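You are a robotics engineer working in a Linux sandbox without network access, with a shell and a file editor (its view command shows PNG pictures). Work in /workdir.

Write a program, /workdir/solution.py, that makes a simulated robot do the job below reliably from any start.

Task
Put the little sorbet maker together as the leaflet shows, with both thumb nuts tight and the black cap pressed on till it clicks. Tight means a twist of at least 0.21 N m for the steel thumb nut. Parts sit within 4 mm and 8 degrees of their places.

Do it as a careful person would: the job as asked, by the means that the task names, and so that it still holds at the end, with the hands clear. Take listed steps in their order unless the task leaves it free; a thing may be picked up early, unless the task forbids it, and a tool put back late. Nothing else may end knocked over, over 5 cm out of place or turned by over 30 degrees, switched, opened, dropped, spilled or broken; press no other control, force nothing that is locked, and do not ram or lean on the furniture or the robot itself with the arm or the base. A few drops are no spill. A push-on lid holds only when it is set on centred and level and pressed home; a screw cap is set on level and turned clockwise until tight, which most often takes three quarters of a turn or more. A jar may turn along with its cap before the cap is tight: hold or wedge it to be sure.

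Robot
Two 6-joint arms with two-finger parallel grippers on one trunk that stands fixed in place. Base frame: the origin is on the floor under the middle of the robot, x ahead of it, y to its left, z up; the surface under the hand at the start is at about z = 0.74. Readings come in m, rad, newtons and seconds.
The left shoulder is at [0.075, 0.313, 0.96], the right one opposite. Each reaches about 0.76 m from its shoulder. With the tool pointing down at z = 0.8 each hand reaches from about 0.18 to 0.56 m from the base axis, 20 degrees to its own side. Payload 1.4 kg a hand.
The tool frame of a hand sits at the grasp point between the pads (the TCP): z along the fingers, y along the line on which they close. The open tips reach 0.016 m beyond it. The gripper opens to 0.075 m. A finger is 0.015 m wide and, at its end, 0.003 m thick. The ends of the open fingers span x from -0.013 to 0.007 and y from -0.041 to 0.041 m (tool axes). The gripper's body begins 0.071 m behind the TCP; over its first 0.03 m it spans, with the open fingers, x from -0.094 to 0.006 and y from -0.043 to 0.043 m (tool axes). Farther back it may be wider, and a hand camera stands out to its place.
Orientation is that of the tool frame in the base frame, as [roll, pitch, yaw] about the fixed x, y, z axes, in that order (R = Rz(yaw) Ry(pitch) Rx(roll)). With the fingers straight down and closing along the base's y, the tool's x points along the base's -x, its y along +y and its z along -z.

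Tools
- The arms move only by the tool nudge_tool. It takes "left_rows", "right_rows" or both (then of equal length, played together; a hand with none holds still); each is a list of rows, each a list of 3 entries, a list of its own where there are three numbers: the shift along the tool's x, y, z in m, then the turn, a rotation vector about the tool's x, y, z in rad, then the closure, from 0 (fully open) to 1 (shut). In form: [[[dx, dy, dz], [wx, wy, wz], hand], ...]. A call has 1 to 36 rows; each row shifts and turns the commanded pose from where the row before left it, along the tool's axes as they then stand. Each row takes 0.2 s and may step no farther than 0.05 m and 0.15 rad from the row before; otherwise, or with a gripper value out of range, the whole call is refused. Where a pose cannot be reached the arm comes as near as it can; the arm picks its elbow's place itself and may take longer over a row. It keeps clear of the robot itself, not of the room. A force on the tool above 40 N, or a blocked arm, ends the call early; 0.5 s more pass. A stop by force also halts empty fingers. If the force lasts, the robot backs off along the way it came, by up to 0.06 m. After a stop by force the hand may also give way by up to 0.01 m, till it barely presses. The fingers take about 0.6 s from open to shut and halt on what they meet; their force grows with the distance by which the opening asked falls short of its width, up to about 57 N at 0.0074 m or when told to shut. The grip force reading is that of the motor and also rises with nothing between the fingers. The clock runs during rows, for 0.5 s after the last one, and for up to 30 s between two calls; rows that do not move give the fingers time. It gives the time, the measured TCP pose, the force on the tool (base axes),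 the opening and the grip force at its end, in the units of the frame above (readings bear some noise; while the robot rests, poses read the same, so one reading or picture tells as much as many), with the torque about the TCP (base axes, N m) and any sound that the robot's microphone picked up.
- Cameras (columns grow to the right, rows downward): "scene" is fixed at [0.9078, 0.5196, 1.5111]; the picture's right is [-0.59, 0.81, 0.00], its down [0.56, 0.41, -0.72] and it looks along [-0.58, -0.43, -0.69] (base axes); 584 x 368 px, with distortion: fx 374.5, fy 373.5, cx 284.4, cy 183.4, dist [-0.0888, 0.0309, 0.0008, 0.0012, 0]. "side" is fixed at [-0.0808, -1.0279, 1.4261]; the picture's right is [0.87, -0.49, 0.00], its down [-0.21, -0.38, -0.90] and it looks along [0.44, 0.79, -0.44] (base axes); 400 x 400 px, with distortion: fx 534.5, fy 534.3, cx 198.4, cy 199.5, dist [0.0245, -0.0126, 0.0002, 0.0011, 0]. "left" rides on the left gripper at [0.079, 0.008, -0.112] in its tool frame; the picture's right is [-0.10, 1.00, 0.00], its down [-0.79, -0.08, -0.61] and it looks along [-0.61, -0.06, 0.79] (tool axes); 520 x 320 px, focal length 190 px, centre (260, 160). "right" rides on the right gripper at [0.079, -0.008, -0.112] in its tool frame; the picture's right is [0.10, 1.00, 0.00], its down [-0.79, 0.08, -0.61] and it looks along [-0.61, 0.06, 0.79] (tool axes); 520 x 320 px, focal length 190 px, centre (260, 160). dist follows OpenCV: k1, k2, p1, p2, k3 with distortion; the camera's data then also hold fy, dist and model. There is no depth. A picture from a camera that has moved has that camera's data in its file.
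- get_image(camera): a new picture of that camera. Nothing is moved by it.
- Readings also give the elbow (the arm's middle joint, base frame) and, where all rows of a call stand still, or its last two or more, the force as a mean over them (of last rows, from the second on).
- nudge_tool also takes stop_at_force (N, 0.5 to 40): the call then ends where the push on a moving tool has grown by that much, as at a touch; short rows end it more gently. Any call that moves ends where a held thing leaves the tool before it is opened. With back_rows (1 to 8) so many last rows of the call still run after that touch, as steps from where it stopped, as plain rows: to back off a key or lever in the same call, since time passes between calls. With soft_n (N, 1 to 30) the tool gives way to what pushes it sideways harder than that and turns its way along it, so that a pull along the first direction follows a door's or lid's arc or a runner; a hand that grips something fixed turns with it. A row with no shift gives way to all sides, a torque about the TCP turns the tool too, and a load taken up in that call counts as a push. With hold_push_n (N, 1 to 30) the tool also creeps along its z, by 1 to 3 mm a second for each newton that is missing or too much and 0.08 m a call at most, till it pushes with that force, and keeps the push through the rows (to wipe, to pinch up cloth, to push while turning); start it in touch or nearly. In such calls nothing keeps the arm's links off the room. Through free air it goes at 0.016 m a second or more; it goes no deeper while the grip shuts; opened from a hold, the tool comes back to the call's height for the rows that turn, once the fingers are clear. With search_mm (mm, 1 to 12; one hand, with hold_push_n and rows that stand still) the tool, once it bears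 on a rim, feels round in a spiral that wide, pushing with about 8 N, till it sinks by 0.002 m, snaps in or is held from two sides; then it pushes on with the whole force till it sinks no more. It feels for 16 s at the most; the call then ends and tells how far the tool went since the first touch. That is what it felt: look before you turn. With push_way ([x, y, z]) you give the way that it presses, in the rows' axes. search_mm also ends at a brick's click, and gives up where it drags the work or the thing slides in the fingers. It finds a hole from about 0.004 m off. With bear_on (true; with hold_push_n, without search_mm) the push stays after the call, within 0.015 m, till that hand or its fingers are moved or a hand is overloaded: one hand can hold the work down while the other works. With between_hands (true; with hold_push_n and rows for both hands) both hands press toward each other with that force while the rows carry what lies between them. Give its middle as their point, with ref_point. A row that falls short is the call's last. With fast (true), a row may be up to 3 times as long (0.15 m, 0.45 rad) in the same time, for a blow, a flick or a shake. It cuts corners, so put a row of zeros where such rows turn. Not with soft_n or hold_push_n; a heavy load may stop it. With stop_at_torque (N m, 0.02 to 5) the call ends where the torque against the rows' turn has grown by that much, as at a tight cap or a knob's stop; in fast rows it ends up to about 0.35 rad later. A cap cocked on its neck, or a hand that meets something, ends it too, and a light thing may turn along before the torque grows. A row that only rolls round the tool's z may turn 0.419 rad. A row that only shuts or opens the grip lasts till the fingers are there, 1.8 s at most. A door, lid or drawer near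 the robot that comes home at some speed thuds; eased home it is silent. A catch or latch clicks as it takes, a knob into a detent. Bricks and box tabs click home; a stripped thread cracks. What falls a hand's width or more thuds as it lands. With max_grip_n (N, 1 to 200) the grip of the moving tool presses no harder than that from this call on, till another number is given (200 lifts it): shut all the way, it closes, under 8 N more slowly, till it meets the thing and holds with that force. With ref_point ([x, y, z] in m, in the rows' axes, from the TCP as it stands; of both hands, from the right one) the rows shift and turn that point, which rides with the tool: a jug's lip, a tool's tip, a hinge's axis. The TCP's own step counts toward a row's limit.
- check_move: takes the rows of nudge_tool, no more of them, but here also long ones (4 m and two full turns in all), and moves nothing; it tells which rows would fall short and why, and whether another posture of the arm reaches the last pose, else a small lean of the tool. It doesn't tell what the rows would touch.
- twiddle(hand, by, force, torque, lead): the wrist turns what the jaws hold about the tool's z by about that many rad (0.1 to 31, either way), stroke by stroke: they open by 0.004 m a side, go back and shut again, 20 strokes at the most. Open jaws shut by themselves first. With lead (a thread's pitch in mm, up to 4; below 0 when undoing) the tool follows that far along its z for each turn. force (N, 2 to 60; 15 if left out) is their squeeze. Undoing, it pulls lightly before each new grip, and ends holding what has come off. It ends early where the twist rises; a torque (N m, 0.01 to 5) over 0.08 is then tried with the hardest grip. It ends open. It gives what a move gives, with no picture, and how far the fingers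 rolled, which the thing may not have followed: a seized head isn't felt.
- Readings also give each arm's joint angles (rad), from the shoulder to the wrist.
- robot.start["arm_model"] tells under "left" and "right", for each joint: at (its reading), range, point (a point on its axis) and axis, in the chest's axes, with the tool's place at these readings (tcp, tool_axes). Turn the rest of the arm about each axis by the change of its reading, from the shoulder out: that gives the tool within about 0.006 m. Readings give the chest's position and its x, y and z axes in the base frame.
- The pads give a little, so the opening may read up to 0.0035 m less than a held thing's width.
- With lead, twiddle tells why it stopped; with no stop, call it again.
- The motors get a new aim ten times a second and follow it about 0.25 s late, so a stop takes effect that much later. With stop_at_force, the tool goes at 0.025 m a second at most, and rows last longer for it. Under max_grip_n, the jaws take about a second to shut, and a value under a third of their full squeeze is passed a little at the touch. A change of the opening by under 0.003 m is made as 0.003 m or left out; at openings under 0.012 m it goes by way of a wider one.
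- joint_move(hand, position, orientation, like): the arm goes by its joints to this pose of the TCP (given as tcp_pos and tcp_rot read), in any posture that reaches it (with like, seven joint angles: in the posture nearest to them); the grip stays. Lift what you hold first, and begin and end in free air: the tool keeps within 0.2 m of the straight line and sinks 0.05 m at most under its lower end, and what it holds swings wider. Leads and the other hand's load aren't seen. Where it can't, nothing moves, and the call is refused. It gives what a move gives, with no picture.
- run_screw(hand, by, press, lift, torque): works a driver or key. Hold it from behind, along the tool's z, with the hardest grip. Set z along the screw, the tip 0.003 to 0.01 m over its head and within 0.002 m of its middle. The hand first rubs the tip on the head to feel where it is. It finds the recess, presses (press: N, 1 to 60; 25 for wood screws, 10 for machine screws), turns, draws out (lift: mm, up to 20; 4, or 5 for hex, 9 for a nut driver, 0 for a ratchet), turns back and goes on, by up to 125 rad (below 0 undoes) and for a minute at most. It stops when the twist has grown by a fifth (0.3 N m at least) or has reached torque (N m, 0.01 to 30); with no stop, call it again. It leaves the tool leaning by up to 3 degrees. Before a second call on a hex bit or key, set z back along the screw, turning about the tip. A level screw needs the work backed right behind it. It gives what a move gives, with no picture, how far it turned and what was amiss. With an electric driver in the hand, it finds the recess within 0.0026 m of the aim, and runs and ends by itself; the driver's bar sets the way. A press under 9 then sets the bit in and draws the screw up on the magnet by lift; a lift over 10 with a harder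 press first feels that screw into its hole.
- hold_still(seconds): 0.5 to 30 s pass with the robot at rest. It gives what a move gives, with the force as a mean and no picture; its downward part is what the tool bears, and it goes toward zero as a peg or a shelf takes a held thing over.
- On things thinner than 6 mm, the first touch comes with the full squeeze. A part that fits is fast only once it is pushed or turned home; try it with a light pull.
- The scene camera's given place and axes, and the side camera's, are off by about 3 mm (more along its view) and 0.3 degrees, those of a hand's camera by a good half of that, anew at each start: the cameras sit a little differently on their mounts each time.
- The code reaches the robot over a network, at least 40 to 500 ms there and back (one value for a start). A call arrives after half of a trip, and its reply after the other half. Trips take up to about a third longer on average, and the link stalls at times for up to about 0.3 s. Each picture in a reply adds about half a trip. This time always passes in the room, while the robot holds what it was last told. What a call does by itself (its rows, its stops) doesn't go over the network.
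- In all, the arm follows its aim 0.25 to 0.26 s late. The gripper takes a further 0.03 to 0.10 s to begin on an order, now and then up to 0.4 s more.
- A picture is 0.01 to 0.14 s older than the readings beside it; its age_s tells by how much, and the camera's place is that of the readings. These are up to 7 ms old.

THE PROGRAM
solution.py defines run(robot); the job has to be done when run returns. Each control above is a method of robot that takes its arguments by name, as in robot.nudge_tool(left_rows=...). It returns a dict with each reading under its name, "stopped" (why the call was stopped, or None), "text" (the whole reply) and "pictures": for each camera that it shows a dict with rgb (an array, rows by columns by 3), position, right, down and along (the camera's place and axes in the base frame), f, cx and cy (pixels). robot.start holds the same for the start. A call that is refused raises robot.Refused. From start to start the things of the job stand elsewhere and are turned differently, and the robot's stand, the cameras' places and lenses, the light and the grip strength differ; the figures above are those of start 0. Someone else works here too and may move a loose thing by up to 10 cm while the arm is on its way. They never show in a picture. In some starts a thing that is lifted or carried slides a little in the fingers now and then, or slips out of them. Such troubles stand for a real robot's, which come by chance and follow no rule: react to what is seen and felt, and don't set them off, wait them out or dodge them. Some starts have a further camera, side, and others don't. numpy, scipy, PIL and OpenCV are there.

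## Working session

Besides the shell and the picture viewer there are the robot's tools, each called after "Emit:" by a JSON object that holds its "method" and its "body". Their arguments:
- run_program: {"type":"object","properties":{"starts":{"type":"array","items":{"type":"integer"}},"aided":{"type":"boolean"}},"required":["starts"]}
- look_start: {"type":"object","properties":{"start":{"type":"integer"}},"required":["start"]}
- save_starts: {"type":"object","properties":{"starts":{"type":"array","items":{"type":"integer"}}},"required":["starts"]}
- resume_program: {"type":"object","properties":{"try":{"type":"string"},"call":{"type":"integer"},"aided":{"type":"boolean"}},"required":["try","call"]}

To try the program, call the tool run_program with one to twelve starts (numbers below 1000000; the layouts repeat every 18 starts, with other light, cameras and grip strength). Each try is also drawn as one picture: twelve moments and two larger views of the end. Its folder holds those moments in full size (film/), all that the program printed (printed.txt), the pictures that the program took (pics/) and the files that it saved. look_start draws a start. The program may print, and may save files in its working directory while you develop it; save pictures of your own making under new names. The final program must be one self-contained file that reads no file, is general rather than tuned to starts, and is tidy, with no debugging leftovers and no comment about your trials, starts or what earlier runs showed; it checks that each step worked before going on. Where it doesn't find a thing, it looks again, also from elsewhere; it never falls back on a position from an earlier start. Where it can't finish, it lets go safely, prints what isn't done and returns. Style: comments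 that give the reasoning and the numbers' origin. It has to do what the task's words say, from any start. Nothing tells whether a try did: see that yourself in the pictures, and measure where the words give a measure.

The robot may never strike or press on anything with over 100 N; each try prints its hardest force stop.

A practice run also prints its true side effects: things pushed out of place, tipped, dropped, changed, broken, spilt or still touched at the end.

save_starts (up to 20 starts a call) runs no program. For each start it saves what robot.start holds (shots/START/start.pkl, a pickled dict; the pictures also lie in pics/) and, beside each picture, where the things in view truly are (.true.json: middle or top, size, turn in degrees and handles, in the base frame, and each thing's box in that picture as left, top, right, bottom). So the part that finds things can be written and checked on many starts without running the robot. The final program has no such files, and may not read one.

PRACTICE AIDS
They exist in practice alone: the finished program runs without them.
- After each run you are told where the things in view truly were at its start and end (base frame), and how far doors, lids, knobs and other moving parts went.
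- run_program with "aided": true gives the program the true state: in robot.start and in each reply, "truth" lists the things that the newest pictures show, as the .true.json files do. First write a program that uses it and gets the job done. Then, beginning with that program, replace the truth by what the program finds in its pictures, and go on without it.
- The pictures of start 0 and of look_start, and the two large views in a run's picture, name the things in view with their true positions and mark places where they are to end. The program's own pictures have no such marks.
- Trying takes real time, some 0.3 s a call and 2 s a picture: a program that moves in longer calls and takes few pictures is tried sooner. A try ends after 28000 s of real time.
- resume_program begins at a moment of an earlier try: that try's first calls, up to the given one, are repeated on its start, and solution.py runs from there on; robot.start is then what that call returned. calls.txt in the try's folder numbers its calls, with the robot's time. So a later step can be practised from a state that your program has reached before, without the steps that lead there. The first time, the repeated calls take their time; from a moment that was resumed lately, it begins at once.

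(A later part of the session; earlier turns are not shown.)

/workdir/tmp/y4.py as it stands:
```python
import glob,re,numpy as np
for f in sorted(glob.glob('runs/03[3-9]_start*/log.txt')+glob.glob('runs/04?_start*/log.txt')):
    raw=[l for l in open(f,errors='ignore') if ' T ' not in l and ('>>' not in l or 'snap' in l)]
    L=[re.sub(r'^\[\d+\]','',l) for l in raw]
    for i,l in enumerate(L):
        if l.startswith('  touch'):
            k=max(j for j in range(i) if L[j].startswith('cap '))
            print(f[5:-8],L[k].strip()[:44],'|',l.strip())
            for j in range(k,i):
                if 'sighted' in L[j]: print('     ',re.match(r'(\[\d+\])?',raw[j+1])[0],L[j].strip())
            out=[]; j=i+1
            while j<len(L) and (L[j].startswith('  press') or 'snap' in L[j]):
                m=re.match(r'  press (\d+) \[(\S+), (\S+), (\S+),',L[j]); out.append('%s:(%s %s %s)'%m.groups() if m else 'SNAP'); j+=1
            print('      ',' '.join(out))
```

Emit:
{"method": "run_program", "body": {"starts": [129,130,131,132,133,134,135,136]}}

```text
start 129: the program ran to its end; ended at 1461 s after 546 calls; force stops 0; side effects: none; picture: runs/039_start129/film.png
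truly, at the start (base frame, m): little sorbet pail middle [0.415, -0.084, 0.838], turned -92.0 degrees; little cream can middle [0.297, -0.386, 0.807], turned -157.0 degrees; little dasher middle [0.415, -0.418, 0.838], turned -10.0 degrees; can lid middle [0.258, -0.204, 0.753], turned -15.0 degrees; iron bridge middle [0.46, 0.173, 0.766], turned -86.0 degrees; little crank middle [0.241, 0.053, 0.752], turned 131.0 degrees; steel thumb nut middle [0.332, 0.349, 0.749], turned 43.0 degrees; steel thumb nut middle [0.369, 0.19, 0.757], turned -90.0 degrees; shaft cap middle [0.275, 0.002, 0.75], turned -12.0 degrees; brass column middle [0.318, 0.395, 0.79], turned -90.0 degrees; sorbet maker leaflet middle [0.629, 0.117, 0.873], turned -90.0 degrees; roof knob middle [0.318, 0.44, 0.763], turned -90.0 degrees; feeder flower middle [0.318, 0.48, 0.763], turned -90.0 degrees; feeder roof middle [0.438, 0.433, 0.757], turned -90.0 degrees; feeder flower middle [0.318, 0.525, 0.763], turned -90.0 degrees
truly, at the end (base frame, m): little sorbet pail middle [0.416, -0.084, 0.838], turned -93.0 degrees; little cream can middle [0.418, -0.084, 0.821], turned -48.0 degrees; can lid middle [0.417, -0.084, 0.895], turned -168.0 degrees; iron bridge middle [0.417, -0.084, 0.917], turned -93.0 degrees; little crank middle [0.383, -0.083, 0.954], turned 176.0 degrees; steel thumb nut middle [0.411, -0.182, 0.932], turned -120.0 degrees; steel thumb nut middle [0.421, 0.014, 0.932], turned -119.0 degrees; shaft cap middle [0.417, -0.085, 0.953], turned -60.0 degrees; feeder flower middle [0.318, 0.525, 0.763], turned -90.0 degrees; feeder flower middle [0.318, 0.48, 0.763], turned -90.0 degrees; feeder flower middle [0.318, 0.57, 0.763], turned -90.0 degrees; feeder flower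 middle [0.318, 0.615, 0.763], turned -90.0 degrees; brass column middle [0.318, 0.395, 0.79], turned -90.0 degrees; roof knob middle [0.318, 0.44, 0.763], turned -90.0 degrees; feeder roof middle [0.438, 0.433, 0.757], turned -90.0 degrees; feeder cover middle [0.445, 0.6, 0.75], turned -90.0 degrees
== end t 1460.6 calls 546 real 3120 cpu 141 rss 377
[89]Trouble: the crank does not sit right t 1265.6
[107]Trouble: the crank is not where it was t 1440.8

start 130: the program ran to its end; ended at 1354 s after 504 calls; force stops 0; side effects: none; picture: runs/039_start130/film.png
truly, at the start (base frame, m): little sorbet pail middle [0.398, 0.059, 0.838], turned 106.0 degrees; little cream can middle [0.498, -0.168, 0.807], turned 70.0 degrees; little dasher middle [0.526, -0.321, 0.838], turned 83.0 degrees; can lid middle [0.371, -0.191, 0.753], turned 97.0 degrees; iron bridge middle [0.548, 0.273, 0.766], turned -89.0 degrees; little crank middle [0.469, 0.314, 0.777], turned 63.0 degrees; steel thumb nut middle [0.587, -0.007, 0.749], turned 71.0 degrees; steel thumb nut middle [0.599, 0.069, 0.749], turned -145.0 degrees; shaft cap middle [0.368, 0.218, 0.75], turned 6.0 degrees; brass column middle [0.418, 0.495, 0.79], turned -90.0 degrees
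truly, at the end (base frame, m): little sorbet pail middle [0.398, 0.059, 0.838], turned 106.0 degrees; little cream can middle [0.399, 0.059, 0.821], turned 104.0 degrees; can lid middle [0.398, 0.06, 0.895], turned -26.0 degrees; iron bridge middle [0.398, 0.06, 0.917], turned -73.0 degrees; little crank middle [0.431, 0.069, 0.955], turned 14.0 degrees; steel thumb nut middle [0.426, -0.035, 0.932], turned 50.0 degrees; steel thumb nut middle [0.37, 0.153, 0.932], turned -119.0 degrees; shaft cap middle [0.398, 0.06, 0.952], turned 144.0 degrees; brass column middle [0.418, 0.495, 0.79], turned -90.0 degrees; feeder flower middle [0.418, 0.58, 0.763], turned -90.0 degrees; roof knob middle [0.418, 0.54, 0.763], turned -90.0 degrees; feeder flower middle [0.418, 0.625, 0.763], turned -90.0 degrees; feeder flower middle [0.418, 0.67, 0.763], turned -90.0 degrees; feeder flower middle [0.418, 0.715, 0.763], turned -90.0 degrees; feeder roof middle [0.538, 0.533, 0.757], turned -90.0 degrees
== end t 1352.7 calls 504 real 3230 cpu 199 rss 385

start 131: the program ran to its end; ended at 1673 s after 611 calls; force stops 0; side effects: none; picture: runs/039_start131/film.png
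truly, at the start (base frame, m): little sorbet pail middle [0.398, -0.053, 0.838], turned -87.0 degrees; little cream can middle [0.426, -0.233, 0.807], turned -91.0 degrees; little dasher middle [0.405, -0.379, 0.838], turned 13.0 degrees; can lid middle [0.281, -0.301, 0.753], turned -33.0 degrees; iron bridge middle [0.475, 0.228, 0.766], turned -90.0 degrees; little crank middle [0.281, 0.355, 0.769], turned 48.0 degrees; steel thumb nut middle [0.362, 0.172, 0.757], turned 132.0 degrees; steel thumb nut middle [0.261, 0.049, 0.749], turned -44.0 degrees; shaft cap middle [0.355, 0.29, 0.758], turned -61.0 degrees; brass column middle [0.318, 0.445, 0.79], turned -90.0 degrees; sorbet maker leaflet middle [0.629, 0.167, 0.873], turned -90.0 degrees; roof knob middle [0.318, 0.49, 0.763], turned -90.0 degrees; feeder flower middle [0.318, 0.53, 0.763], turned -90.0 degrees; feeder roof middle [0.438, 0.483, 0.757], turned -90.0 degrees
truly, at the end (base frame, m): little sorbet pail middle [0.399, -0.053, 0.838], turned -87.0 degrees; little cream can middle [0.399, -0.052, 0.821], turned -107.0 degrees; can lid middle [0.399, -0.053, 0.895], turned -137.0 degrees; iron bridge middle [0.399, -0.054, 0.917], turned -87.0 degrees; little crank middle [0.366, -0.056, 0.954], turned -175.0 degrees; steel thumb nut middle [0.394, 0.045, 0.932], turned 128.0 degrees; steel thumb nut middle [0.404, -0.151, 0.932], turned -13.0 degrees; shaft cap middle [0.4, -0.053, 0.953], turned -89.0 degrees; feeder flower middle [0.318, 0.53, 0.763], turned -90.0 degrees; feeder flower middle [0.318, 0.575, 0.763], turned -90.0 degrees; brass column middle [0.318, 0.445, 0.79], turned -90.0 degrees; feeder flower middle [0.318, 0.62, 0.763], turned -90.0 degrees; roof knob middle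 [0.318, 0.49, 0.763], turned -90.0 degrees; feeder flower middle [0.318, 0.665, 0.763], turned -90.0 degrees; feeder roof middle [0.438, 0.483, 0.757], turned -90.0 degrees; feeder cover middle [0.445, 0.65, 0.75], turned -90.0 degrees
== end t 1671.5 calls 611 real 3444 cpu 144 rss 388
Trouble: the right arm did not get where it was sent (stopped in row 6 (right hand): the held thing left the tool; the commanded pose is now the measu
Trouble: the right arm was stopped in row 6 (right hand): the held thing left the tool; the commanded pose is now the measured one t 394.3
Trouble: the right arm did not get where it was sent (stopped in row 1 (right hand): the held thing left the tool; the commanded pose is now the measu
Trouble: the left arm was stopped in row 7 (left hand): the held thing left the tool; the commanded pose is now the measured one t 1354.7
Trouble: the left arm was out of reach t 1431.0
Trouble: the left arm was out of reach t 1450.3

start 132: the program ran to its end; ended at 1436 s after 533 calls; force stops 0; side effects: none; picture: runs/039_start132/film.png
truly, at the start (base frame, m): little sorbet pail middle [0.447, -0.12, 0.838], turned -16.0 degrees; little cream can middle [0.545, -0.328, 0.807], turned -53.0 degrees; little dasher middle [0.43, -0.464, 0.838], turned 150.0 degrees; can lid middle [0.387, -0.302, 0.753], turned -83.0 degrees; iron bridge middle [0.565, 0.13, 0.766], turned -90.0 degrees; little crank middle [0.468, 0.295, 0.752], turned -29.0 degrees; steel thumb nut middle [0.373, 0.029, 0.749], turned 114.0 degrees; steel thumb nut middle [0.349, 0.277, 0.749], turned -62.0 degrees; shaft cap middle [0.368, 0.084, 0.75], turned -62.0 degrees; brass column middle [0.418, 0.345, 0.79], turned -90.0 degrees
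truly, at the end (base frame, m): little sorbet pail middle [0.446, -0.119, 0.838], turned -17.0 degrees; little cream can middle [0.445, -0.118, 0.821], turned -22.0 degrees; can lid middle [0.446, -0.119, 0.895], turned 80.0 degrees; iron bridge middle [0.447, -0.119, 0.917], turned -17.0 degrees; little crank middle [0.437, -0.151, 0.954], turned -108.0 degrees; steel thumb nut middle [0.353, -0.091, 0.932], turned 136.0 degrees; steel thumb nut middle [0.54, -0.147, 0.932], turned -122.0 degrees; shaft cap middle [0.447, -0.118, 0.953], turned -76.0 degrees; feeder flower middle [0.418, 0.52, 0.763], turned -90.0 degrees; feeder flower middle [0.418, 0.565, 0.763], turned -90.0 degrees; feeder flower middle [0.418, 0.475, 0.763], turned -90.0 degrees; feeder flower middle [0.418, 0.43, 0.763], turned -90.0 degrees; roof knob middle [0.418, 0.39, 0.763], turned -90.0 degrees; brass column middle [0.418, 0.345, 0.79], turned -90.0 degrees
== end t 1435.5 calls 533 real 3062 cpu 128 rss 380
Trouble: the right arm was stopped in row 7 (right hand): the held thing left the tool; the commanded pose is now the measured one t 783.5

start 133: the program ran to its end; ended at 1228 s after 484 calls; force stops 0; side effects: none; picture: runs/039_start133/film.png
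truly, at the start (base frame, m): little sorbet pail middle [0.461, 0.059, 0.838], turned -93.0 degrees; little cream can middle [0.501, -0.175, 0.807], turned -82.0 degrees; little dasher middle [0.348, -0.221, 0.838], turned 116.0 degrees; can lid middle [0.283, 0.036, 0.753], turned -25.0 degrees; iron bridge middle [0.515, 0.327, 0.766], turned -90.0 degrees; little crank middle [0.295, 0.231, 0.769], turned -92.0 degrees; steel thumb nut middle [0.466, 0.337, 0.757], turned 135.0 degrees; steel thumb nut middle [0.313, 0.408, 0.749], turned -43.0 degrees; shaft cap middle [0.299, 0.136, 0.75], turned 161.0 degrees; brass column middle [0.368, 0.545, 0.79], turned -90.0 degrees; sorbet maker leaflet middle [0.679, 0.267, 0.873], turned -90.0 degrees; roof knob middle [0.368, 0.59, 0.763], turned -90.0 degrees; feeder roof middle [0.488, 0.583, 0.757], turned -90.0 degrees
truly, at the end (base frame, m): little sorbet pail middle [0.461, 0.059, 0.838], turned -93.0 degrees; little cream can middle [0.461, 0.058, 0.821], turned -29.0 degrees; can lid middle [0.462, 0.058, 0.895], turned -74.0 degrees; iron bridge middle [0.462, 0.058, 0.917], turned -93.0 degrees; little crank middle [0.495, 0.058, 0.954], turned -2.0 degrees; steel thumb nut middle [0.466, 0.157, 0.932], turned 91.0 degrees; steel thumb nut middle [0.456, -0.039, 0.932], turned 161.0 degrees; shaft cap middle [0.461, 0.059, 0.953], turned 118.0 degrees; brass column middle [0.368, 0.545, 0.79], turned -90.0 degrees; roof knob middle [0.368, 0.59, 0.763], turned -90.0 degrees; feeder flower middle [0.368, 0.63, 0.763], turned -90.0 degrees; feeder flower middle [0.368, 0.675, 0.763], turned -90.0 degrees; feeder flower middle [0.368, 0.72, 0.763], turned -90.0 degrees; feeder flower middle [0.368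, 0.765, 0.763], turned -90.0 degrees; feeder roof middle [0.488, 0.583, 0.757], turned -90.0 degrees
== end t 1227.0 calls 484 real 2782 cpu 110 rss 386

start 134: the program ran to its end; ended at 1221 s after 477 calls; force stops 0; side effects: none; picture: runs/039_start134/film.png
truly, at the start (base frame, m): little sorbet pail middle [0.353, 0.059, 0.838], turned -34.0 degrees; little cream can middle [0.482, -0.187, 0.807], turned -112.0 degrees; little dasher middle [0.448, -0.31, 0.838], turned 90.0 degrees; can lid middle [0.341, -0.195, 0.753], turned -2.0 degrees; iron bridge middle [0.492, 0.329, 0.765], turned -102.0 degrees; little crank middle [0.361, 0.444, 0.774], turned 179.0 degrees; steel thumb nut middle [0.293, 0.285, 0.749], turned -138.0 degrees; steel thumb nut middle [0.371, 0.497, 0.749], turned -137.0 degrees; shaft cap middle [0.393, 0.253, 0.758], turned 100.0 degrees; brass column middle [0.368, 0.545, 0.79], turned -90.0 degrees; roof knob middle [0.368, 0.59, 0.763], turned -90.0 degrees; feeder flower middle [0.368, 0.63, 0.763], turned -90.0 degrees; feeder flower middle [0.368, 0.675, 0.763], turned -90.0 degrees; jalousie leaflet middle [0.681, -0.157, 0.873], turned 90.0 degrees; feeder flower middle [0.368, 0.72, 0.763], turned -90.0 degrees; feeder flower middle [0.368, 0.765, 0.763], turned -90.0 degrees
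truly, at the end (base frame, m): little sorbet pail middle [0.353, 0.059, 0.838], turned -34.0 degrees; little cream can middle [0.354, 0.059, 0.821], turned -50.0 degrees; can lid middle [0.353, 0.06, 0.895], turned 22.0 degrees; iron bridge middle [0.353, 0.059, 0.917], turned -34.0 degrees; little crank middle [0.335, 0.031, 0.954], turned -122.0 degrees; steel thumb nut middle [0.272, 0.114, 0.932], turned -61.0 degrees; steel thumb nut middle [0.434, 0.004, 0.932], turned 131.0 degrees; shaft cap middle [0.354, 0.06, 0.953], turned -86.0 degrees; brass column middle [0.368, 0.545, 0.79], turned -90.0 degrees; roof knob middle [0.368, 0.59, 0.763], turned -90.0 degrees; feeder flower middle [0.368, 0.63, 0.763], turned -90.0 degrees; feeder flower middle [0.368, 0.675, 0.763], turned -90.0 degrees; feeder flower middle [0.368, 0.72, 0.763], turned -90.0 degrees; feeder flower middle [0.368, 0.765, 0.763], turned -90.0 degrees; feeder roof middle [0.488, 0.583, 0.757], turned -90.0 degrees
== end t 1220.8 calls 477 real 2876 cpu 118 rss 378

start 135: the program ran to its end; ended at 1445 s after 496 calls; force stops 0; side effects: none; picture: runs/039_start135/film.png
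truly, at the start (base frame, m): little sorbet pail middle [0.322, -0.037, 0.838], turned 160.0 degrees; little cream can middle [0.445, -0.223, 0.807], turned -105.0 degrees; little dasher middle [0.339, -0.375, 0.838], turned -116.0 degrees; can lid middle [0.308, -0.221, 0.753], turned -98.0 degrees; iron bridge middle [0.465, 0.227, 0.766], turned -90.0 degrees; little crank middle [0.383, 0.176, 0.777], turned -27.0 degrees; steel thumb nut middle [0.388, 0.384, 0.749], turned 82.0 degrees; steel thumb nut middle [0.272, 0.243, 0.749], turned -100.0 degrees; shaft cap middle [0.499, 0.027, 0.75], turned -119.0 degrees; sorbet maker leaflet middle [0.629, 0.167, 0.873], turned -90.0 degrees; brass column middle [0.318, 0.445, 0.79], turned -90.0 degrees; roof knob middle [0.318, 0.49, 0.763], turned -90.0 degrees
truly, at the end (base frame, m): little sorbet pail middle [0.321, -0.037, 0.838], turned 160.0 degrees; little cream can middle [0.321, -0.037, 0.821], turned -53.0 degrees; can lid middle [0.321, -0.036, 0.895], turned -177.0 degrees; iron bridge middle [0.32, -0.036, 0.917], turned -21.0 degrees; little crank middle [0.308, -0.069, 0.954], turned -111.0 degrees; steel thumb nut middle [0.413, -0.071, 0.932], turned -66.0 degrees; steel thumb nut middle [0.229, -0.002, 0.932], turned -108.0 degrees; shaft cap middle [0.32, -0.037, 0.953], turned -83.0 degrees; feeder flower middle [0.318, 0.53, 0.763], turned -90.0 degrees; brass column middle [0.318, 0.445, 0.79], turned -90.0 degrees; feeder flower middle [0.318, 0.575, 0.763], turned -90.0 degrees; roof knob middle [0.318, 0.49, 0.763], turned -90.0 degrees; feeder flower middle [0.318, 0.62, 0.763], turned -90.0 degrees; feeder flower middle [0.318, 0.665, 0.763], turned -90.0 degrees; feeder roof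 middle [0.438, 0.483, 0.757], turned -90.0 degrees; feeder cover middle [0.445, 0.65, 0.75], turned -90.0 degrees
== end t 1443.4 calls 496 real 3322 cpu 124 rss 382
[107]Trouble: the crank is not where it was t 1422.2

start 136: the program ran to its end; ended at 1153 s after 453 calls; force stops 0; side effects: none; picture: runs/039_start136/film.png
truly, at the start (base frame, m): little sorbet pail middle [0.406, -0.141, 0.838], turned -98.0 degrees; little cream can middle [0.249, -0.221, 0.807], turned -175.0 degrees; little dasher middle [0.36, -0.49, 0.838], turned 68.0 degrees; can lid middle [0.403, -0.357, 0.753], turned 67.0 degrees; iron bridge middle [0.465, 0.127, 0.766], turned -90.0 degrees; little crank middle [0.4, 0.061, 0.781], turned 93.0 degrees; steel thumb nut middle [0.412, 0.144, 0.757], turned 93.0 degrees; steel thumb nut middle [0.238, -0.051, 0.749], turned -117.0 degrees; shaft cap middle [0.281, 0.276, 0.75], turned 28.0 degrees; feeder flower middle [0.318, 0.43, 0.763], turned -90.0 degrees; feeder flower middle [0.318, 0.475, 0.763], turned -90.0 degrees; brass column middle [0.318, 0.345, 0.79], turned -90.0 degrees; feeder flower middle [0.318, 0.52, 0.763], turned -90.0 degrees; roof knob middle [0.318, 0.39, 0.763], turned -90.0 degrees; feeder flower middle [0.318, 0.565, 0.763], turned -90.0 degrees; feeder roof middle [0.438, 0.383, 0.757], turned -90.0 degrees
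truly, at the end (base frame, m): little sorbet pail middle [0.406, -0.141, 0.838], turned -98.0 degrees; little cream can middle [0.406, -0.142, 0.821], turned -119.0 degrees; can lid middle [0.406, -0.142, 0.895], turned -42.0 degrees; iron bridge middle [0.406, -0.142, 0.917], turned -99.0 degrees; little crank middle [0.373, -0.137, 0.954], turned 172.0 degrees; steel thumb nut middle [0.392, -0.238, 0.932], turned 54.0 degrees; steel thumb nut middle [0.42, -0.044, 0.932], turned -53.0 degrees; shaft cap middle [0.407, -0.142, 0.953], turned -42.0 degrees; feeder flower middle [0.318, 0.52, 0.763], turned -90.0 degrees; feeder flower middle [0.318, 0.565, 0.763], turned -90.0 degrees; feeder flower middle [0.318, 0.475, 0.763], turned -90.0 degrees; feeder flower middle [0.318, 0.43, 0.763], turned -90.0 degrees; roof knob middle [0.318, 0.39, 0.763], turned -90.0 degrees; brass column middle [0.318, 0.345, 0.79], turned -90.0 degrees; feeder cover middle [0.445, 0.55, 0.75], turned -90.0 degrees; feeder roof middle [0.438, 0.383, 0.757], turned -90.0 degrees
== end t 1153.3 calls 453 real 2711 cpu 117 rss 376
```

```bash
cd /workdir
rm -rf src_bak10; cp -r src src_bak10; python3 tmp/y4.py | grep -A4 "^039" | grep -v "sighted pail" | cut -c1-200; grep -H "crank off" runs/039*/log.txt | cut -c6-; for s in 129 135; do grep -v " T \|^  measured\|reconsider" runs/039_start$s/log.txt | tail -16 | cut -c1-160; echo; done
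```

```text
039_start129 cap right 3.2 width 0.0 pitch 16 False sweep | touch [-0.3, -0.7, -0.3] 36.1
      [105] sighted cap [-0.3, -0.1, 0.2, 0.0, 0.1, -0.0] 0.8 40
       5:(-0.6 0.2 -0.9) 9:(-0.9 -0.1 -1.9) 14:(-2.0 -0.3 -2.4) 18:(-2.7 -0.6 -4.1) SNAP 23:(-2.2 -0.5 -5.1)
039_start130 cap left 3.2 width 0.0 pitch 20 False sweep  | touch [-0.8, -0.3, -0.4] 36.1
      [98] sighted cap [-0.2, -0.1, 0.0, -0.1, 0.1, -0.0] 0.69 53
       5:(0.2 0.5 -0.5) 9:(-1.4 0.9 -1.6) 14:(-1.8 1.0 -2.6) 18:(-2.9 1.1 -3.3) SNAP 23:(-3.3 2.6 -6.0)
039_start131 cap right 3.6 width 0.0 pitch 20 False sweep | touch [-0.8, 0.2, 1.1] 35.1
      [132] sighted cap [0.3, 0.3, 0.1, 0.0, 0.0, 0.0] 0.7 53
       4:(0.1 -0.6 -0.1) 9:(0.3 -1.4 -1.0) 13:(-0.7 -0.6 -1.6) 18:(-0.8 -1.9 -2.3) 22:(-1.8 -2.3 -3.1) SNAP 26:(-2.8 -3.8 -7.1)
039_start132 cap right 2.9 width 0.0 pitch 16 False sweep | touch [-1.2, -1.6, 0.3] 36.4
      [105] sighted cap [0.7, -0.1, 0.2, 0.0, 0.1, -0.0] 0.7 40
       5:(0.1 -0.7 -1.0) 9:(-0.2 -0.6 -2.2) 14:(-0.8 0.1 -3.6) 18:(-1.9 -0.5 -5.0) 23:(-2.4 -0.3 -6.0) SNAP 27:(-3.4 -0.4 -8.4)
039_start133 cap left 4.3 width 0.0 pitch 20 False sweep  | touch [-0.7, 0.7, 0.3] 33.0
      [99] sighted cap [0.3, 0.2, 0.1, -0.1, 0.1, 0.0] 0.66 44
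       4:(-0.8 0.5 -1.4) 8:(-0.7 0.8 -2.6) 12:(-1.5 0.2 -3.6) 16:(-2.8 1.0 -5.3) SNAP 21:(-2.5 0.5 -6.7)
039_start134 cap left 2.3 width 0.0 pitch 16 False sweep  | touch [-0.3, -0.4, -0.1] 39.8
      [106] sighted cap [0.1, 0.3, 0.1, -0.0, 0.1, 0.0] 0.74 38
       5:(0.1 -0.0 -0.6) 10:(-0.1 0.7 -1.4) 15:(0.1 1.2 -2.3) 20:(-0.7 1.7 -3.1) 25:(-1.9 2.4 -4.4) SNAP 30:(-3.7 3.2 -10.0)
039_start135 cap right 2.0 width 0.0 pitch 12 False sweep | touch [-1.2, 0.5, 0.0] 41.1
      [100] sighted cap [0.3, 0.6, 0.1, -0.0, 0.1, -0.0] 0.63 33
       5:(0.3 -0.3 -0.5) 10:(-0.4 0.3 -1.6) 15:(-0.8 0.3 -2.4) 21:(-0.7 0.3 -2.8) 26:(-2.7 0.3 -4.6) SNAP 31:(-2.7 -0.6 -8.3)
039_start136 cap right 2.1 width 0.0 pitch 12 False sweep | touch [-0.5, -0.6, -0.0] 40.7
      [100] sighted cap [0.9, 0.3, 0.2, -0.0, 0.1, 0.0] 0.72 31
       5:(-0.2 -0.3 -0.8) 10:(-0.6 -0.1 -1.8) 15:(-0.8 0.7 -2.4) 20:(-0.7 -0.8 -3.9) SNAP 25:(-0.7 -0.2 -5.5)
039_start129/log.txt:[109]  crank off -2.3
039_start130/log.txt:[100]  crank off -4.6
039_start130/log.txt:[105]  crank off -2.9
039_start131/log.txt:[134]  crank off 2.2
039_start132/log.txt:[107]  crank off -0.4
039_start133/log.txt:[101]  crank off 1.5
039_start134/log.txt:[108]  crank off 1.4
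039_start135/log.txt:[102]  crank off 4.1
039_start135/log.txt:[109]  crank off 1.2
039_start136/log.txt:[102]  crank off -3.0
  at pick [-0.3, 0.0, 1.0] [0.3, -0.0, -1.0, -4.9, 2.9, 2.7]
  touch [-0.3, -0.7, -0.3] 36.1
  press 5 [-0.6, 0.2, -0.9, -3.8, 2.5, 3.4] [-4.2, -2.1, 0.5] [-0.002  0.021  0.012  0.011  0.002  0.002]
  press 9 [-0.9, -0.1, -1.9, -4.8, 4.2, 3.4] [-2.9, -1.1, 4.7] [-0.001  0.043  0.024  0.023  0.002  0.001]
  press 14 [-2.0, -0.3, -2.4, -11.1, 10.9, 4.8] [1.0, -0.2, 12.0] [-0.003  0.06   0.046  0.024  0.004  0.003]
  press 18 [-2.7, -0.6, -4.1, -12.6, 13.5, 4.7] [-2.2, -0.6, 14.9] [-0.003  0.085  0.052  0.041  0.005  0.002]
   >> 1431.4 None ['heard: snap'] ['heard']
  press 23 [-2.2, -0.5, -5.1, -12.6, 13.5, 4.7] [-0.5, -0.2, 19.3] [-0.002  0.105  0.067  0.054  0.005  0.002]
  sighted pail [0.2, 2.1, -0.3, -0.4, -0.9, -27.1] 0.56 67
[106]  sighted crank [3.6, 4.0, 0.1, -22.4, -2.0, -4.1] 0.38 263
[107]Trouble: the crank is not where it was t 1440.8
  sighted pail [-0.2, -1.5, 0.2, -0.1, 1.0, 26.6] 0.68 132
[108]  sighted crank [-1.2, -2.9, 1.0, 6.9, -9.4, 10.2] 0.5 210
[109]  crank off -2.3
== checkpoint 7cap call 542 t 1452.8 real 3111
== end t 1460.6 calls 546 real 3120 cpu 141 rss 377

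[101]  sighted crank [0.8, -2.0, -0.0, 3.2, -1.5, -0.6] 0.43 206
[102]  crank off 4.1
crank right 6.1 width 22.0 pitch 43 43 sweep 0 t 1391.5
  sighted pail [-0.3, -1.1, 0.5, -2.8, 3.7, 5.3] 0.63 351
[103]  sighted pail [0.1, -0.2, -0.0, -1.2, 1.8, -1.3] 0.5 204
[104]  sighted crank [-1.3, 4.1, -1.5, 2.3, -3.1, -15.0] 0.57 209
[105]   arrive [0.4, -0.0, -1.0, -2.6, 6.2, -1.9] [-1.0, 6.4, -3.2, 2.9, 0.2, 1.3] [1.3, -0.1, -3.1, -0.2, -1.2, 1.9]
  at pick [1.6, -0.9, 0.6] [-1.1, 0.5, -3.9, -5.4, 8.3, 7.9]
  sighted pail [0.7, 0.5, -0.1, 0.9, 1.1, 1.0] 0.68 283
[106]  sighted crank [-0.9, 1.9, 0.9, 1.6, -0.1, 14.6] 0.37 226
[107]Trouble: the crank is not where it was t 1422.2
  sighted pail [-0.7, -0.8, -0.2, -0.9, 0.6, 3.0] 0.68 82
[108]  sighted crank [-0.1, -1.8, 0.8, 1.6, -1.0, 1.8] 0.44 244
[109]  crank off 1.2
== checkpoint 7cap call 492 t 1433.7 real 3310
== end t 1443.4 calls 496 real 3322 cpu 124 rss 382
```

```bash
cd /workdir && grep -v " T \|^  measured\|reconsider\|None \['stops so far\|regrip\|   turn\|trim" runs/039_start131/log.txt | sed -e 's/; the commanded pose is now the measured one//g' | cut -c1-170 | awk '/^can |^dasher |^lid /{p=1} p' | head -190
```

```text
can [ 0.442  -0.231   0.7393] 0 0 0.44
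lid [ 0.2987 -0.2997  0.7403] 1 0 0.7
dasher [ 0.4227 -0.3765  0.7401] 13 0 0.58
bridge [0.491  0.23   0.7587] 90 0 0.73
crank [0.2699 0.329  0.7412] 48 8 0.64
cap [0.369  0.2919 0.7461] 0 0 0.8
nut [0.3769 0.174  0.7482] 43 0 0.66
nut [0.2772 0.0502 0.74  ] 46 0 0.65
  locate can 0.02 [2.7, 1.0, -0.4, 0.6, -4.8, 0.0] 0 0.6677554216745394
[0]== checkpoint survey call 60 t 178.2 real 380
can right 0.3 width 2.0 pitch 30 30 sweep 0 t 178.2
  sighted can [-1.8, -0.2, -0.4, -1.5, 2.0, 0.2] 0.66 211
[1]  sighted pail [-2.3, -1.4, 0.6, -4.4, 3.6, 2.4] 0.63 326
[2]  sighted dasher [-0.4, -0.2, -0.8, -0.0, 0.1, 2.3] 0.73 161
[3]  sighted can [0.3, 0.1, 0.1, -2.8, 1.6, 0.4] 0.61 242
[4]  sighted can [-0.3, -0.3, 0.0, -3.3, 2.5, 0.8] 0.64 454
[5]   arrive [0.2, -0.4, -0.5, -0.6, 1.7, 1.4] [-1.3, 2.6, -1.3, 0.4, 1.0, -2.5] [-0.2, -0.0, -1.3, -1.4, -0.4, -0.7]
  at pick [0.5, 0.5, 0.2] [-0.5, -0.5, -0.2, -1.0, 0.8, -3.4]
  closed [-0.7, 0.7, 0.0, -1.8, -0.7, 1.1] 0.0041 52.0
  lifted [1.2, 0.1, -0.0, 5.2, -4.9, -2.2] 0.0041 [0.9, 0.6, -6.2]
  sighted pail [3.1, 0.3, -0.3, -0.1, 1.0, -1.3] 0.61 239
[6]  observer options 60 [-0.14  0.5   0.2   0.92 -0.69 -1.21] [-53.9, 192.2, 259.5] 1.2
  sighted pail [0.8, 0.8, -0.7, -0.4, 0.8, -2.9] 0.59 313
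[10]   arrive [1.1, 0.2, 1.4, 4.4, -5.1, 2.0] [-1.7, -3.7, 0.7, -5.1, 1.7, -3.5] [-0.2, 0.6, -0.9, -0.5, -0.6, -0.7]
  sighted pail [-3.1, -0.0, 1.1, 0.7, 6.3, 0.5] 0.55 621
  dip pail 31.0 [[-0.5, -0.4, -4.2]] [-5.0, -3.6, -2.0]
  seat [2.5, 0.1, 5.0, -5.3, -10.5, 3.1] [3.2, 2.3, 5.4]
  sighted pail [-0.6, 0.1, -0.2, -0.2, 2.2, 0.5] 0.56 641
[14]  seat [-0.6, 0.6, 0.5, 0.4, 1.1, 5.4] [3.8, 1.6, 0.1]
  sighted pail [-0.3, -1.2, -0.4, -1.8, 2.6, 0.1] 0.67 616
[16]  adopt? [1.2, 0.4, 0.4, 1.8, 2.3, 3.9]
== checkpoint 0can call 94 t 242.5 real 527
dasher right 0.2 width 12.0 pitch 42 42 sweep 0 t 242.5
  sighted dasher [0.4, -0.5, -0.4, 1.0, 1.0, -9.0] 0.62 273
[17]  sighted dasher [0.1, -0.6, -0.2, 1.4, 0.1, 15.6] 0.71 154
[18]  sighted dasher [-0.1, 0.4, -0.1, 1.9, 0.8, -10.8] 0.65 427
[19]   arrive [-0.4, 0.0, -0.9, 1.8, 0.2, 1.2] [-0.9, -1.4, 4.8, -4.1, 2.5, -1.5] [-0.3, 0.7, -1.4, 1.3, -0.5, 0.1]
  at pick [1.1, 0.6, -0.1] [-1.1, -0.6, 0.1, 1.5, -1.0, -3.8]
  closed [0.1, 1.2, 0.1, -0.0, 0.2, -4.6] 0.0111 52.0
  lifted [-0.0, -0.9, -0.9, -1.5, -2.7, -3.0] 0.0111 [-0.4, 0.2, -4.2]
  sighted pail [0.8, 0.2, -0.4, 0.3, 1.4, 3.2] 0.61 176
[20]  observer options 60 [-0.21  0.44 -0.17  1.12 -0.43 -0.35] [-75.1, 241.7, 167.6] 0.9
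  sighted pail [0.3, 0.4, -0.2, 0.8, 0.4, -4.9] 0.67 140
[24]   arrive [-0.4, -0.3, -0.4, 1.1, 1.3, -4.8] [0.3, -1.0, 2.2, 0.3, -2.0, 5.1] [-0.3, 1.1, -1.6, 2.2, -1.3, 0.7]
  sink can 135.0 -6.2
  seat [1.1, 3.2, 0.9, 6.6, -8.3, 1.5] [0.1, -0.3, 0.8]
  sighted pail [-1.4, 0.9, -0.5, -1.4, 0.4, 3.0] 0.63 378
[26]  adopt? [1.7, -2.0, 0.4, -3.9, 1.0, 13.4]
== checkpoint 1dasher call 119 t 303.3 real 645
lid right 1.9 width 28.0 pitch 36 36 sweep 0 t 303.3
  sighted lid [-0.6, 1.7, 0.8, 0.1, -0.2, -0.0] 0.8 106
[27]  sighted pail [-0.4, 0.7, 0.4, -3.7, -2.1, 2.2] 0.73 322
[28]  sighted lid [-0.4, 0.1, 0.8, 1.4, 0.8, -0.0] 0.85 108
[29]  sighted lid [0.0, -0.0, 0.4, 1.3, 0.7, 0.0] 0.85 214
[30]   arrive [-1.5, 0.1, 0.4, -2.8, 4.4, 0.7] [0.3, -3.2, 4.5, 1.2, -3.8, 1.9] [-0.2, 0.5, -2.1, 1.2, -1.1, -0.0]
  at pick [3.6, -1.2, -0.0] [3.8, -1.6, -1.1, -4.8, 2.1, -0.4]
  closed [3.2, -2.0, 1.2, -7.1, 2.8, -2.9] 0.0252 51.5
  lifted [0.0, -0.2, 0.5, -5.1, 7.3, 2.4] 0.0252 [2.4, -2.3, -4.4]
   >> 334.5 stopped in row 6 (right hand): the held thing left the tool ['heard: thud', 'stopped in row 6 (right hand): the held thing left the tool'] ['heard']
Trouble: the right arm did not get where it was sent (stopped in row 6 (right hand): the held thing left the tool) t 336.6
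  locate lid 0.02 [19.7, 8.4, -191.8, 126.9, 317.4, -2.8] 1 0.8431443589006802
[31]lid right 1.9 width 28.0 pitch 36 36 sweep 0 t 372.5
  sighted lid [0.1, 0.0, 0.4, 0.0, -0.2, -0.0] 0.82 107
[32]  sighted pail [-0.4, -1.3, 0.3, -4.2, -0.6, 3.2] 0.64 193
[33]  sighted lid [0.2, 0.5, -0.1, 0.9, 0.5, 0.0] 0.88 111
[34]  sighted lid [-0.0, -0.0, 0.1, 0.8, 0.3, -0.0] 0.86 218
[35]   arrive [1.2, -0.3, 0.3, -2.7, 2.9, -0.7] [1.6, 1.8, -6.9, 4.7, -2.4, 4.0] [-0.0, -0.4, -1.2, 0.6, -0.9, 0.3]
  at pick [-1.7, 1.1, -0.4] [-2.0, 0.8, -1.4, -0.7, 3.9, -0.2]
  closed [-0.2, 1.8, -1.7, 0.7, -2.6, 1.1] 0.0265 52.2
   >> 393.2 stopped in row 6 (right hand): the held thing left the tool ['stopped in row 6 (right hand): the held thing left the tool'] []
Trouble: the right arm was stopped in row 6 (right hand): the held thing left the tool t 394.3
  locate lid 0.02 [3.1, -5.3, -35.1, -24.9, -25.6, 3.7] 0 0.7813702737737027
[36]lid right 1.9 width 28.0 pitch 36 36 sweep 0 t 433.9
  sighted lid [0.1, 1.3, 0.6, -0.1, -0.3, 0.0] 0.81 106
[37]  sighted pail [0.2, -0.2, 0.1, -3.7, -1.3, -1.3] 0.65 203
[38]  sighted lid [-0.2, 0.5, 0.4, 1.1, 0.4, 0.0] 0.86 110
[39]  sighted lid [0.0, -0.0, 0.3, 0.9, 0.3, -0.0] 0.85 216
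[40]   arrive [3.8, -1.9, -0.6, -6.1, -7.6, -2.8] [-0.7, 3.3, -11.7, -2.7, -1.8, 3.4] [-0.3, -1.1, -0.8, -1.0, -0.9, 0.5]
   arrive [1.4, -1.1, 0.4, -3.6, 0.2, -0.5] [-0.5, 0.9, -7.5, 4.6, -3.1, 1.6] [-0.2, -1.5, 0.4, -0.7, -0.7, 0.2]
  at pick [-1.7, 1.6, -0.6] [-3.5, 1.2, -1.6, 6.4, 3.5, -3.8]
  closed [-1.1, 2.8, -2.7, 2.4, -8.9, -3.0] 0.0255 51.8
  lifted [-1.3, 1.6, 1.6, 10.1, 4.8, -2.4] 0.0255 [3.7, -2.4, -2.7]
  sighted pail [2.8, -1.0, -0.3, -0.1, 0.2, -2.0] 0.68 336
[41]  observer options 60 [-1.26 -0.91  1.18  0.1   0.16 -0.09] [-301.9, 217.8, 64.7] 1.1
  sighted pail [0.2, -1.3, 0.6, -0.2, -0.3, -12.1] 0.7 179
[43]   arrive [0.4, 0.5, 1.9, 7.9, -6.8, 1.5] [-0.1, -6.7, 3.6, -8.5, -0.4, -1.8] [-0.3, -0.4, 0.8, -0.2, 0.3, -0.1]
  sink dasher 190.0 -4.4
  sink dasher 179.0 -0.4
  rubbed [0.1, -2.1, -3.0, -3.7, 6.9, -6.1]
  sink dasher 179.0 -6.5
  sink dasher 159.0 -5.1
   arrive [0.5, 0.6, 1.6, 1.9, -4.1, -0.5] [0.5, -1.2, -3.2, 1.0, -2.3, 1.0] [-0.3, 0.3, 0.5, 0.6, 0.4, 0.1]
  sighted pail [-0.9, 0.5, -0.4, 1.3, -1.0, 4.0] 0.66 401
  dip can 136.0 [[1.2, -0.9, -4.2]] [-2.2, -4.5, -0.6]
  seat [1.9, 0.7, 0.4, 0.1, -11.2, -2.4] [3.6, 6.1, -1.5]
  sighted pail [0.8, -0.6, -0.8, -0.2, -4.7, 3.1] 0.7 303
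[49]  adopt? [0.2, -1.2, 1.1, -5.7, -4.4, -6.6]
== checkpoint 2lid call 208 t 531.1 real 1127
bridge left 1.3 width 30.0 pitch 42 42 sweep 0 t 531.1
  sighted bridge [-1.5, -0.5, -0.2, 0.2, 0.0, -0.1] 0.8 91
[50]  sighted pail [-0.6, 2.4, 0.1, -0.7, 0.3, -4.9] 0.69 236
[51]  sighted bridge [0.9, -1.6, -0.1, 0.5, -0.1, -5.2] 0.79 114
[52]  sighted bridge [-0.1, 0.1, -0.1, 1.0, -0.1, 0.4] 0.8 205
[53]   arrive [-1.4, 1.6, -1.1, -0.4, 3.0, -1.8] [3.9, 1.8, 1.7, 4.7, -0.1, 7.6] [0.5, 0.4, 1.2, -1.8, -0.1, 1.2]
  at pick [0.2, -1.4, -0.0] [-0.2, 1.4, 0.0, 0.0, -3.6, -0.7]
  closed [-1.4, 0.1, 0.4, 3.1, -0.2, -5.2] 0.03 51.9
  lifted [-0.6, 1.0, -3.6, -3.1, -0.9, -0.3] 0.03 [0.4, 0.7, -6.6]
  sighted pail [-0.0, -1.0, 0.4, -0.2, 0.9, 2.2] 0.63 434
[54]  observer options 60 [ 0.04 -0.03  0.07  0.88  0.44 -0.93] [-29.3, -306.5, 163.6] 1.1
  sighted pail [0.6, -0.2, 0.3, -0.0, -0.9, 0.0] 0.85 71
[56]   arrive [-0.8, -0.1, 1.7, -2.8, -2.9, -1.0] [-1.1, -6.1, 4.3, -2.3, -0.3, -0.4] [0.9, 1.1, -0.5, -1.1, -0.2, 1.2]
  sink dasher 196.0 -3.6
  sink dasher 196.0 -6.1
  sink dasher 185.0 -3.6
  sink dasher 185.0 -6.1
   arrive [0.0, -0.0, 0.2, -4.0, -1.4, -0.4] [0.9, -2.9, 5.6, -6.3, -2.6, -0.1] [1.0, 1.7, -1.0, -0.9, -0.2, 1.3]
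  sighted pail [-0.2, -1.2, -0.4, 0.8, -1.2, 0.6] 0.78 112
  dip pail 197.0 [[1.1, 0.6, -3.5], [0.6, 0.6, -3.6]] [-0.8, 1.3, -0.8]
  dip pail 197.0 [[1.2, 0.9, -10.0], [0.4, 0.9, -8.8]] [1.8, -1.9, -2.2]
  sink dasher 165.0 -8.8
  seat [0.6, -1.1, 0.6, -5.0, 5.2, 2.4] [4.5, -1.1, 1.5]
  sighted pail [0.1, 1.7, -0.5, 1.4, -1.8, 9.1] 0.82 206
[62]  adopt? [-1.6, -0.8, 0.1, -0.9, -2.5, -1.6]
== checkpoint 3bridge call 249 t 612.3 real 1327
nut left 2.1 width 28.9 pitch 30 30 sweep 0 t 612.3
  sighted nut [0.5, -0.2, -0.0, 0.0, -0.1, -5.3] 0.77 31
[63]  sighted pail [-0.8, 0.2, 0.3, 3.2, -1.1, 1.5] 0.6 281
[64]  sighted nut [-0.3, -0.3, -0.2, -0.0, 0.1, -6.0] 0.78 48
[65]  sighted nut [0.0, 0.0, -0.2, -0.0, 0.0, -2.4] 0.81 79
[66]   arrive [-0.9, 0.6, -0.4, 6.0, 5.2, 1.6] [-0.2, -0.5, 1.1, 3.4, 5.6, -3.1] [0.1, 1.6, -1.8, 1.0, -1.9, 0.0]
  at pick [1.4, -0.7, -1.6] [-1.1, 0.8, 1.4, -0.7, 12.0, 3.1]
  closed [-0.7, -1.0, 1.6, 9.6, -8.7, 12.2] 0.0245 51.8
  lifted [0.5, 0.0, -1.1, -3.4, 2.4, 4.6] 0.0245 [-0.1, -0.3, -2.4]
  sighted pail [1.2, -0.9, -0.7, -2.5, 0.8, -6.9] 0.71 358
[67]  observer options 60 [ 1.06 -0.19  1.   -0.17 -0.28 -1.35] [-102.7, -190.8, 79.9] 1.4
  sighted pail [-0.1, 0.1, -0.1, 0.6, -0.2, -0.0] 0.81 237
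[69]   arrive [-0.2, -0.4, -2.3, 2.6, 2.2, -0.3] [-1.6, 3.1, 3.4, -4.1, 1.8, -1.3] [0.4, 1.5, -2.0, 0.9, -3.0, 0.3]
  sighted pail [-0.1, -0.2, 0.2, 0.5, 0.0, -0.2] 0.84 236
  dip pail 197.0 [[-0.1, 0.6, -5.1]] [-3.8, 0.9, -0.4]
  seat [-0.4, 0.4, 0.2, 1.4, 7.9, 7.7] [8.3, -2.3, 2.8]
  tug [0.6, -0.9] 0.3
  seat [0.0, 0.2, 0.6, -11.1, 8.2, 1.7] [6.4, -1.0, 4.1]
  sighted pail [0.0, -0.4, -0.6, 1.2, -1.2, -0.1] 0.81 250
[73]  adopt? [0.2, 0.1, 0.5, 1.0, -4.7, 0.3]
nut left 7.6 width 28.9 pitch 18 False sweep 130 t 682.1
  sighted pail [-0.6, 1.5, 0.1, 3.5, 2.4, -1.4] 0.65 438
[74]  sighted pail [0.3, 0.5, -0.1, 4.1, -0.1, 6.7] 0.64 436
[75]  sighted nut [0.4, -0.3, 0.5, -0.3, -0.8, 24.6] 0.77 144
[76]   arrive [-0.5, 0.3, -1.9, -0.3, 8.2, -1.6] [2.0, 3.8, 1.3, 1.4, -5.9, 2.0] [0.5, 1.0, -2.5, 1.3, -2.4, 0.4]
  at pick [-0.1, 0.6, 0.1] [0.1, -0.6, -0.1, -4.0, 3.5, -1.0]
== checkpoint 4nut call 340 t 927.3 real 2065
nut right 1.9 width 28.9 pitch 6 6 sweep 0 t 927.3
  sighted nut [0.1, -0.5, -0.0, 0.2, -0.1, 0.8] 0.69 41
[77]  sighted pail [0.3, -0.5, 0.7, 2.3, 1.2, -7.0] 0.6 206
[78]  sighted nut [-0.6, 0.6, -0.2, 0.1, -0.1, 5.8] 0.55 63
[79]  sighted nut [0.1, -0.0, -0.1, 0.3, -0.1, 1.0] 0.62 104
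[80]   arrive [-0.5, 0.5, 2.0, 5.3, 2.5, 0.9] [-0.1, -6.4, 2.7, 0.2, 4.7, -1.4] [0.1, -0.5, -0.6, -0.9, 4.6, -0.4]
  at pick [0.8, -0.4, -0.9] [-0.8, 0.4, 0.9, 5.3, 2.4, 1.0]
  closed [0.1, -0.3, 0.2, -1.2, 4.3, 0.4] 0.0245 52.2
  lifted [-1.5, -1.1, -3.9, -9.3, 4.1, -0.1] 0.0252 [0.4, -0.8, -1.8]
   >> 953.1 stopped in row 1 (right hand): the held thing left the tool ['stopped in row 1 (right hand): the held thing left the tool'] []
Trouble: the right arm did not get where it was sent (stopped in row 1 (right hand): the held thing left the tool) t 955.2
  locate nut 0.02 [0.3, -3.7, -36.6, -2.3, -19.2, 20.1] 1 0.7160852262727654
[81]nut right 2.0 width 28.9 pitch 6 6 sweep 0 t 1006.7
  sighted nut [0.7, 1.2, -0.0, 0.1, -0.0, -0.4] 0.64 32
[82]  sighted pail [-0.1, 0.8, 1.1, 0.6, -0.7, 5.1] 0.65 385
[83]  sighted nut [-0.1, -1.4, -0.1, 0.0, -0.1, -8.1] 0.61 64
[84]  sighted nut [-0.0, 0.1, -0.1, 0.2, -0.1, -2.0] 0.64 96
[85]   arrive [-0.4, -0.9, -0.3, 0.6, 3.1, 4.3] [-0.7, -2.9, 6.8, -3.1, 2.5, -5.3] [-0.4, 1.0, -1.7, 0.3, 2.8, -0.4]
  at pick [-0.6, -0.0, -0.8] [0.6, 0.0, 0.8, 3.4, 2.2, 2.7]
  closed [-0.2, 1.0, 0.4, -1.8, 1.6, 0.1] 0.0245 52.2
  lifted [0.8, -1.4, -4.1, -8.0, 4.0, -4.2] 0.0245 [-1.1, -1.0, -2.3]
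  sighted pail [0.4, -1.9, -1.6, 0.5, 0.3, -5.5] 0.6 337
[86]  observer options 60 [-1.46  0.05  0.53  0.31  0.73  1.39] [-203.1, 181.4, 166.6] 1.3
  sighted pail [-0.5, 0.8, -0.3, -1.1, -2.2, 2.6] 0.62 329
[88]   arrive [-0.3, 0.2, -1.4, -1.7, 6.8, -2.1] [0.1, 6.4, -4.4, 5.2, 2.1, 2.2] [-0.2, 0.4, -2.0, 0.6, 2.3, 0.1]
  sighted pail [0.4, -0.1, -0.2, -0.2, -0.8, -1.2] 0.57 380
  dip pail 197.0 [[1.4, 0.3, 0.4]] [-2.5, -0.6, 2.8]
  rubbed [-1.9, 0.3, -5.1, 7.8, 19.3, -1.4]
  sink pail 197.0 -6.3
  seat [-1.1, 0.7, -0.8, 5.0, 1.1, -4.7] [1.7, -0.1, 0.9]
  tug [2.3, 0.1] -0.1
  seat [-0.7, 0.9, -1.0, -0.7, 1.8, 3.4] [1.1, 1.1, 3.7]
  sighted pail [-0.3, 0.7, -0.3, 0.2, -0.9, 3.9] 0.63 346
[94]  adopt? [0.1, 0.3, 0.1, -10.5, 0.4, -3.1]
nut right 5.9 width 28.9 pitch 12 False sweep 190 t 1100.3
  sighted pail [-0.5, 0.5, -0.6, -2.7, 3.6, -3.6] 0.61 477
[95]  sighted pail [-0.2, -0.6, 0.0, -1.8, 3.0, 0.0] 0.59 485
[96]  sighted nut [-0.0, 0.0, 0.7, 0.6, -1.0, 2.1] 0.64 139
[97]   arrive [1.0, 0.3, -0.6, -1.8, -1.7, 2.6] [0.8, 3.2, -2.1, -2.0, -1.9, -2.3] [-0.3, -0.8, -1.1, -1.9, 0.7, -0.0]
```

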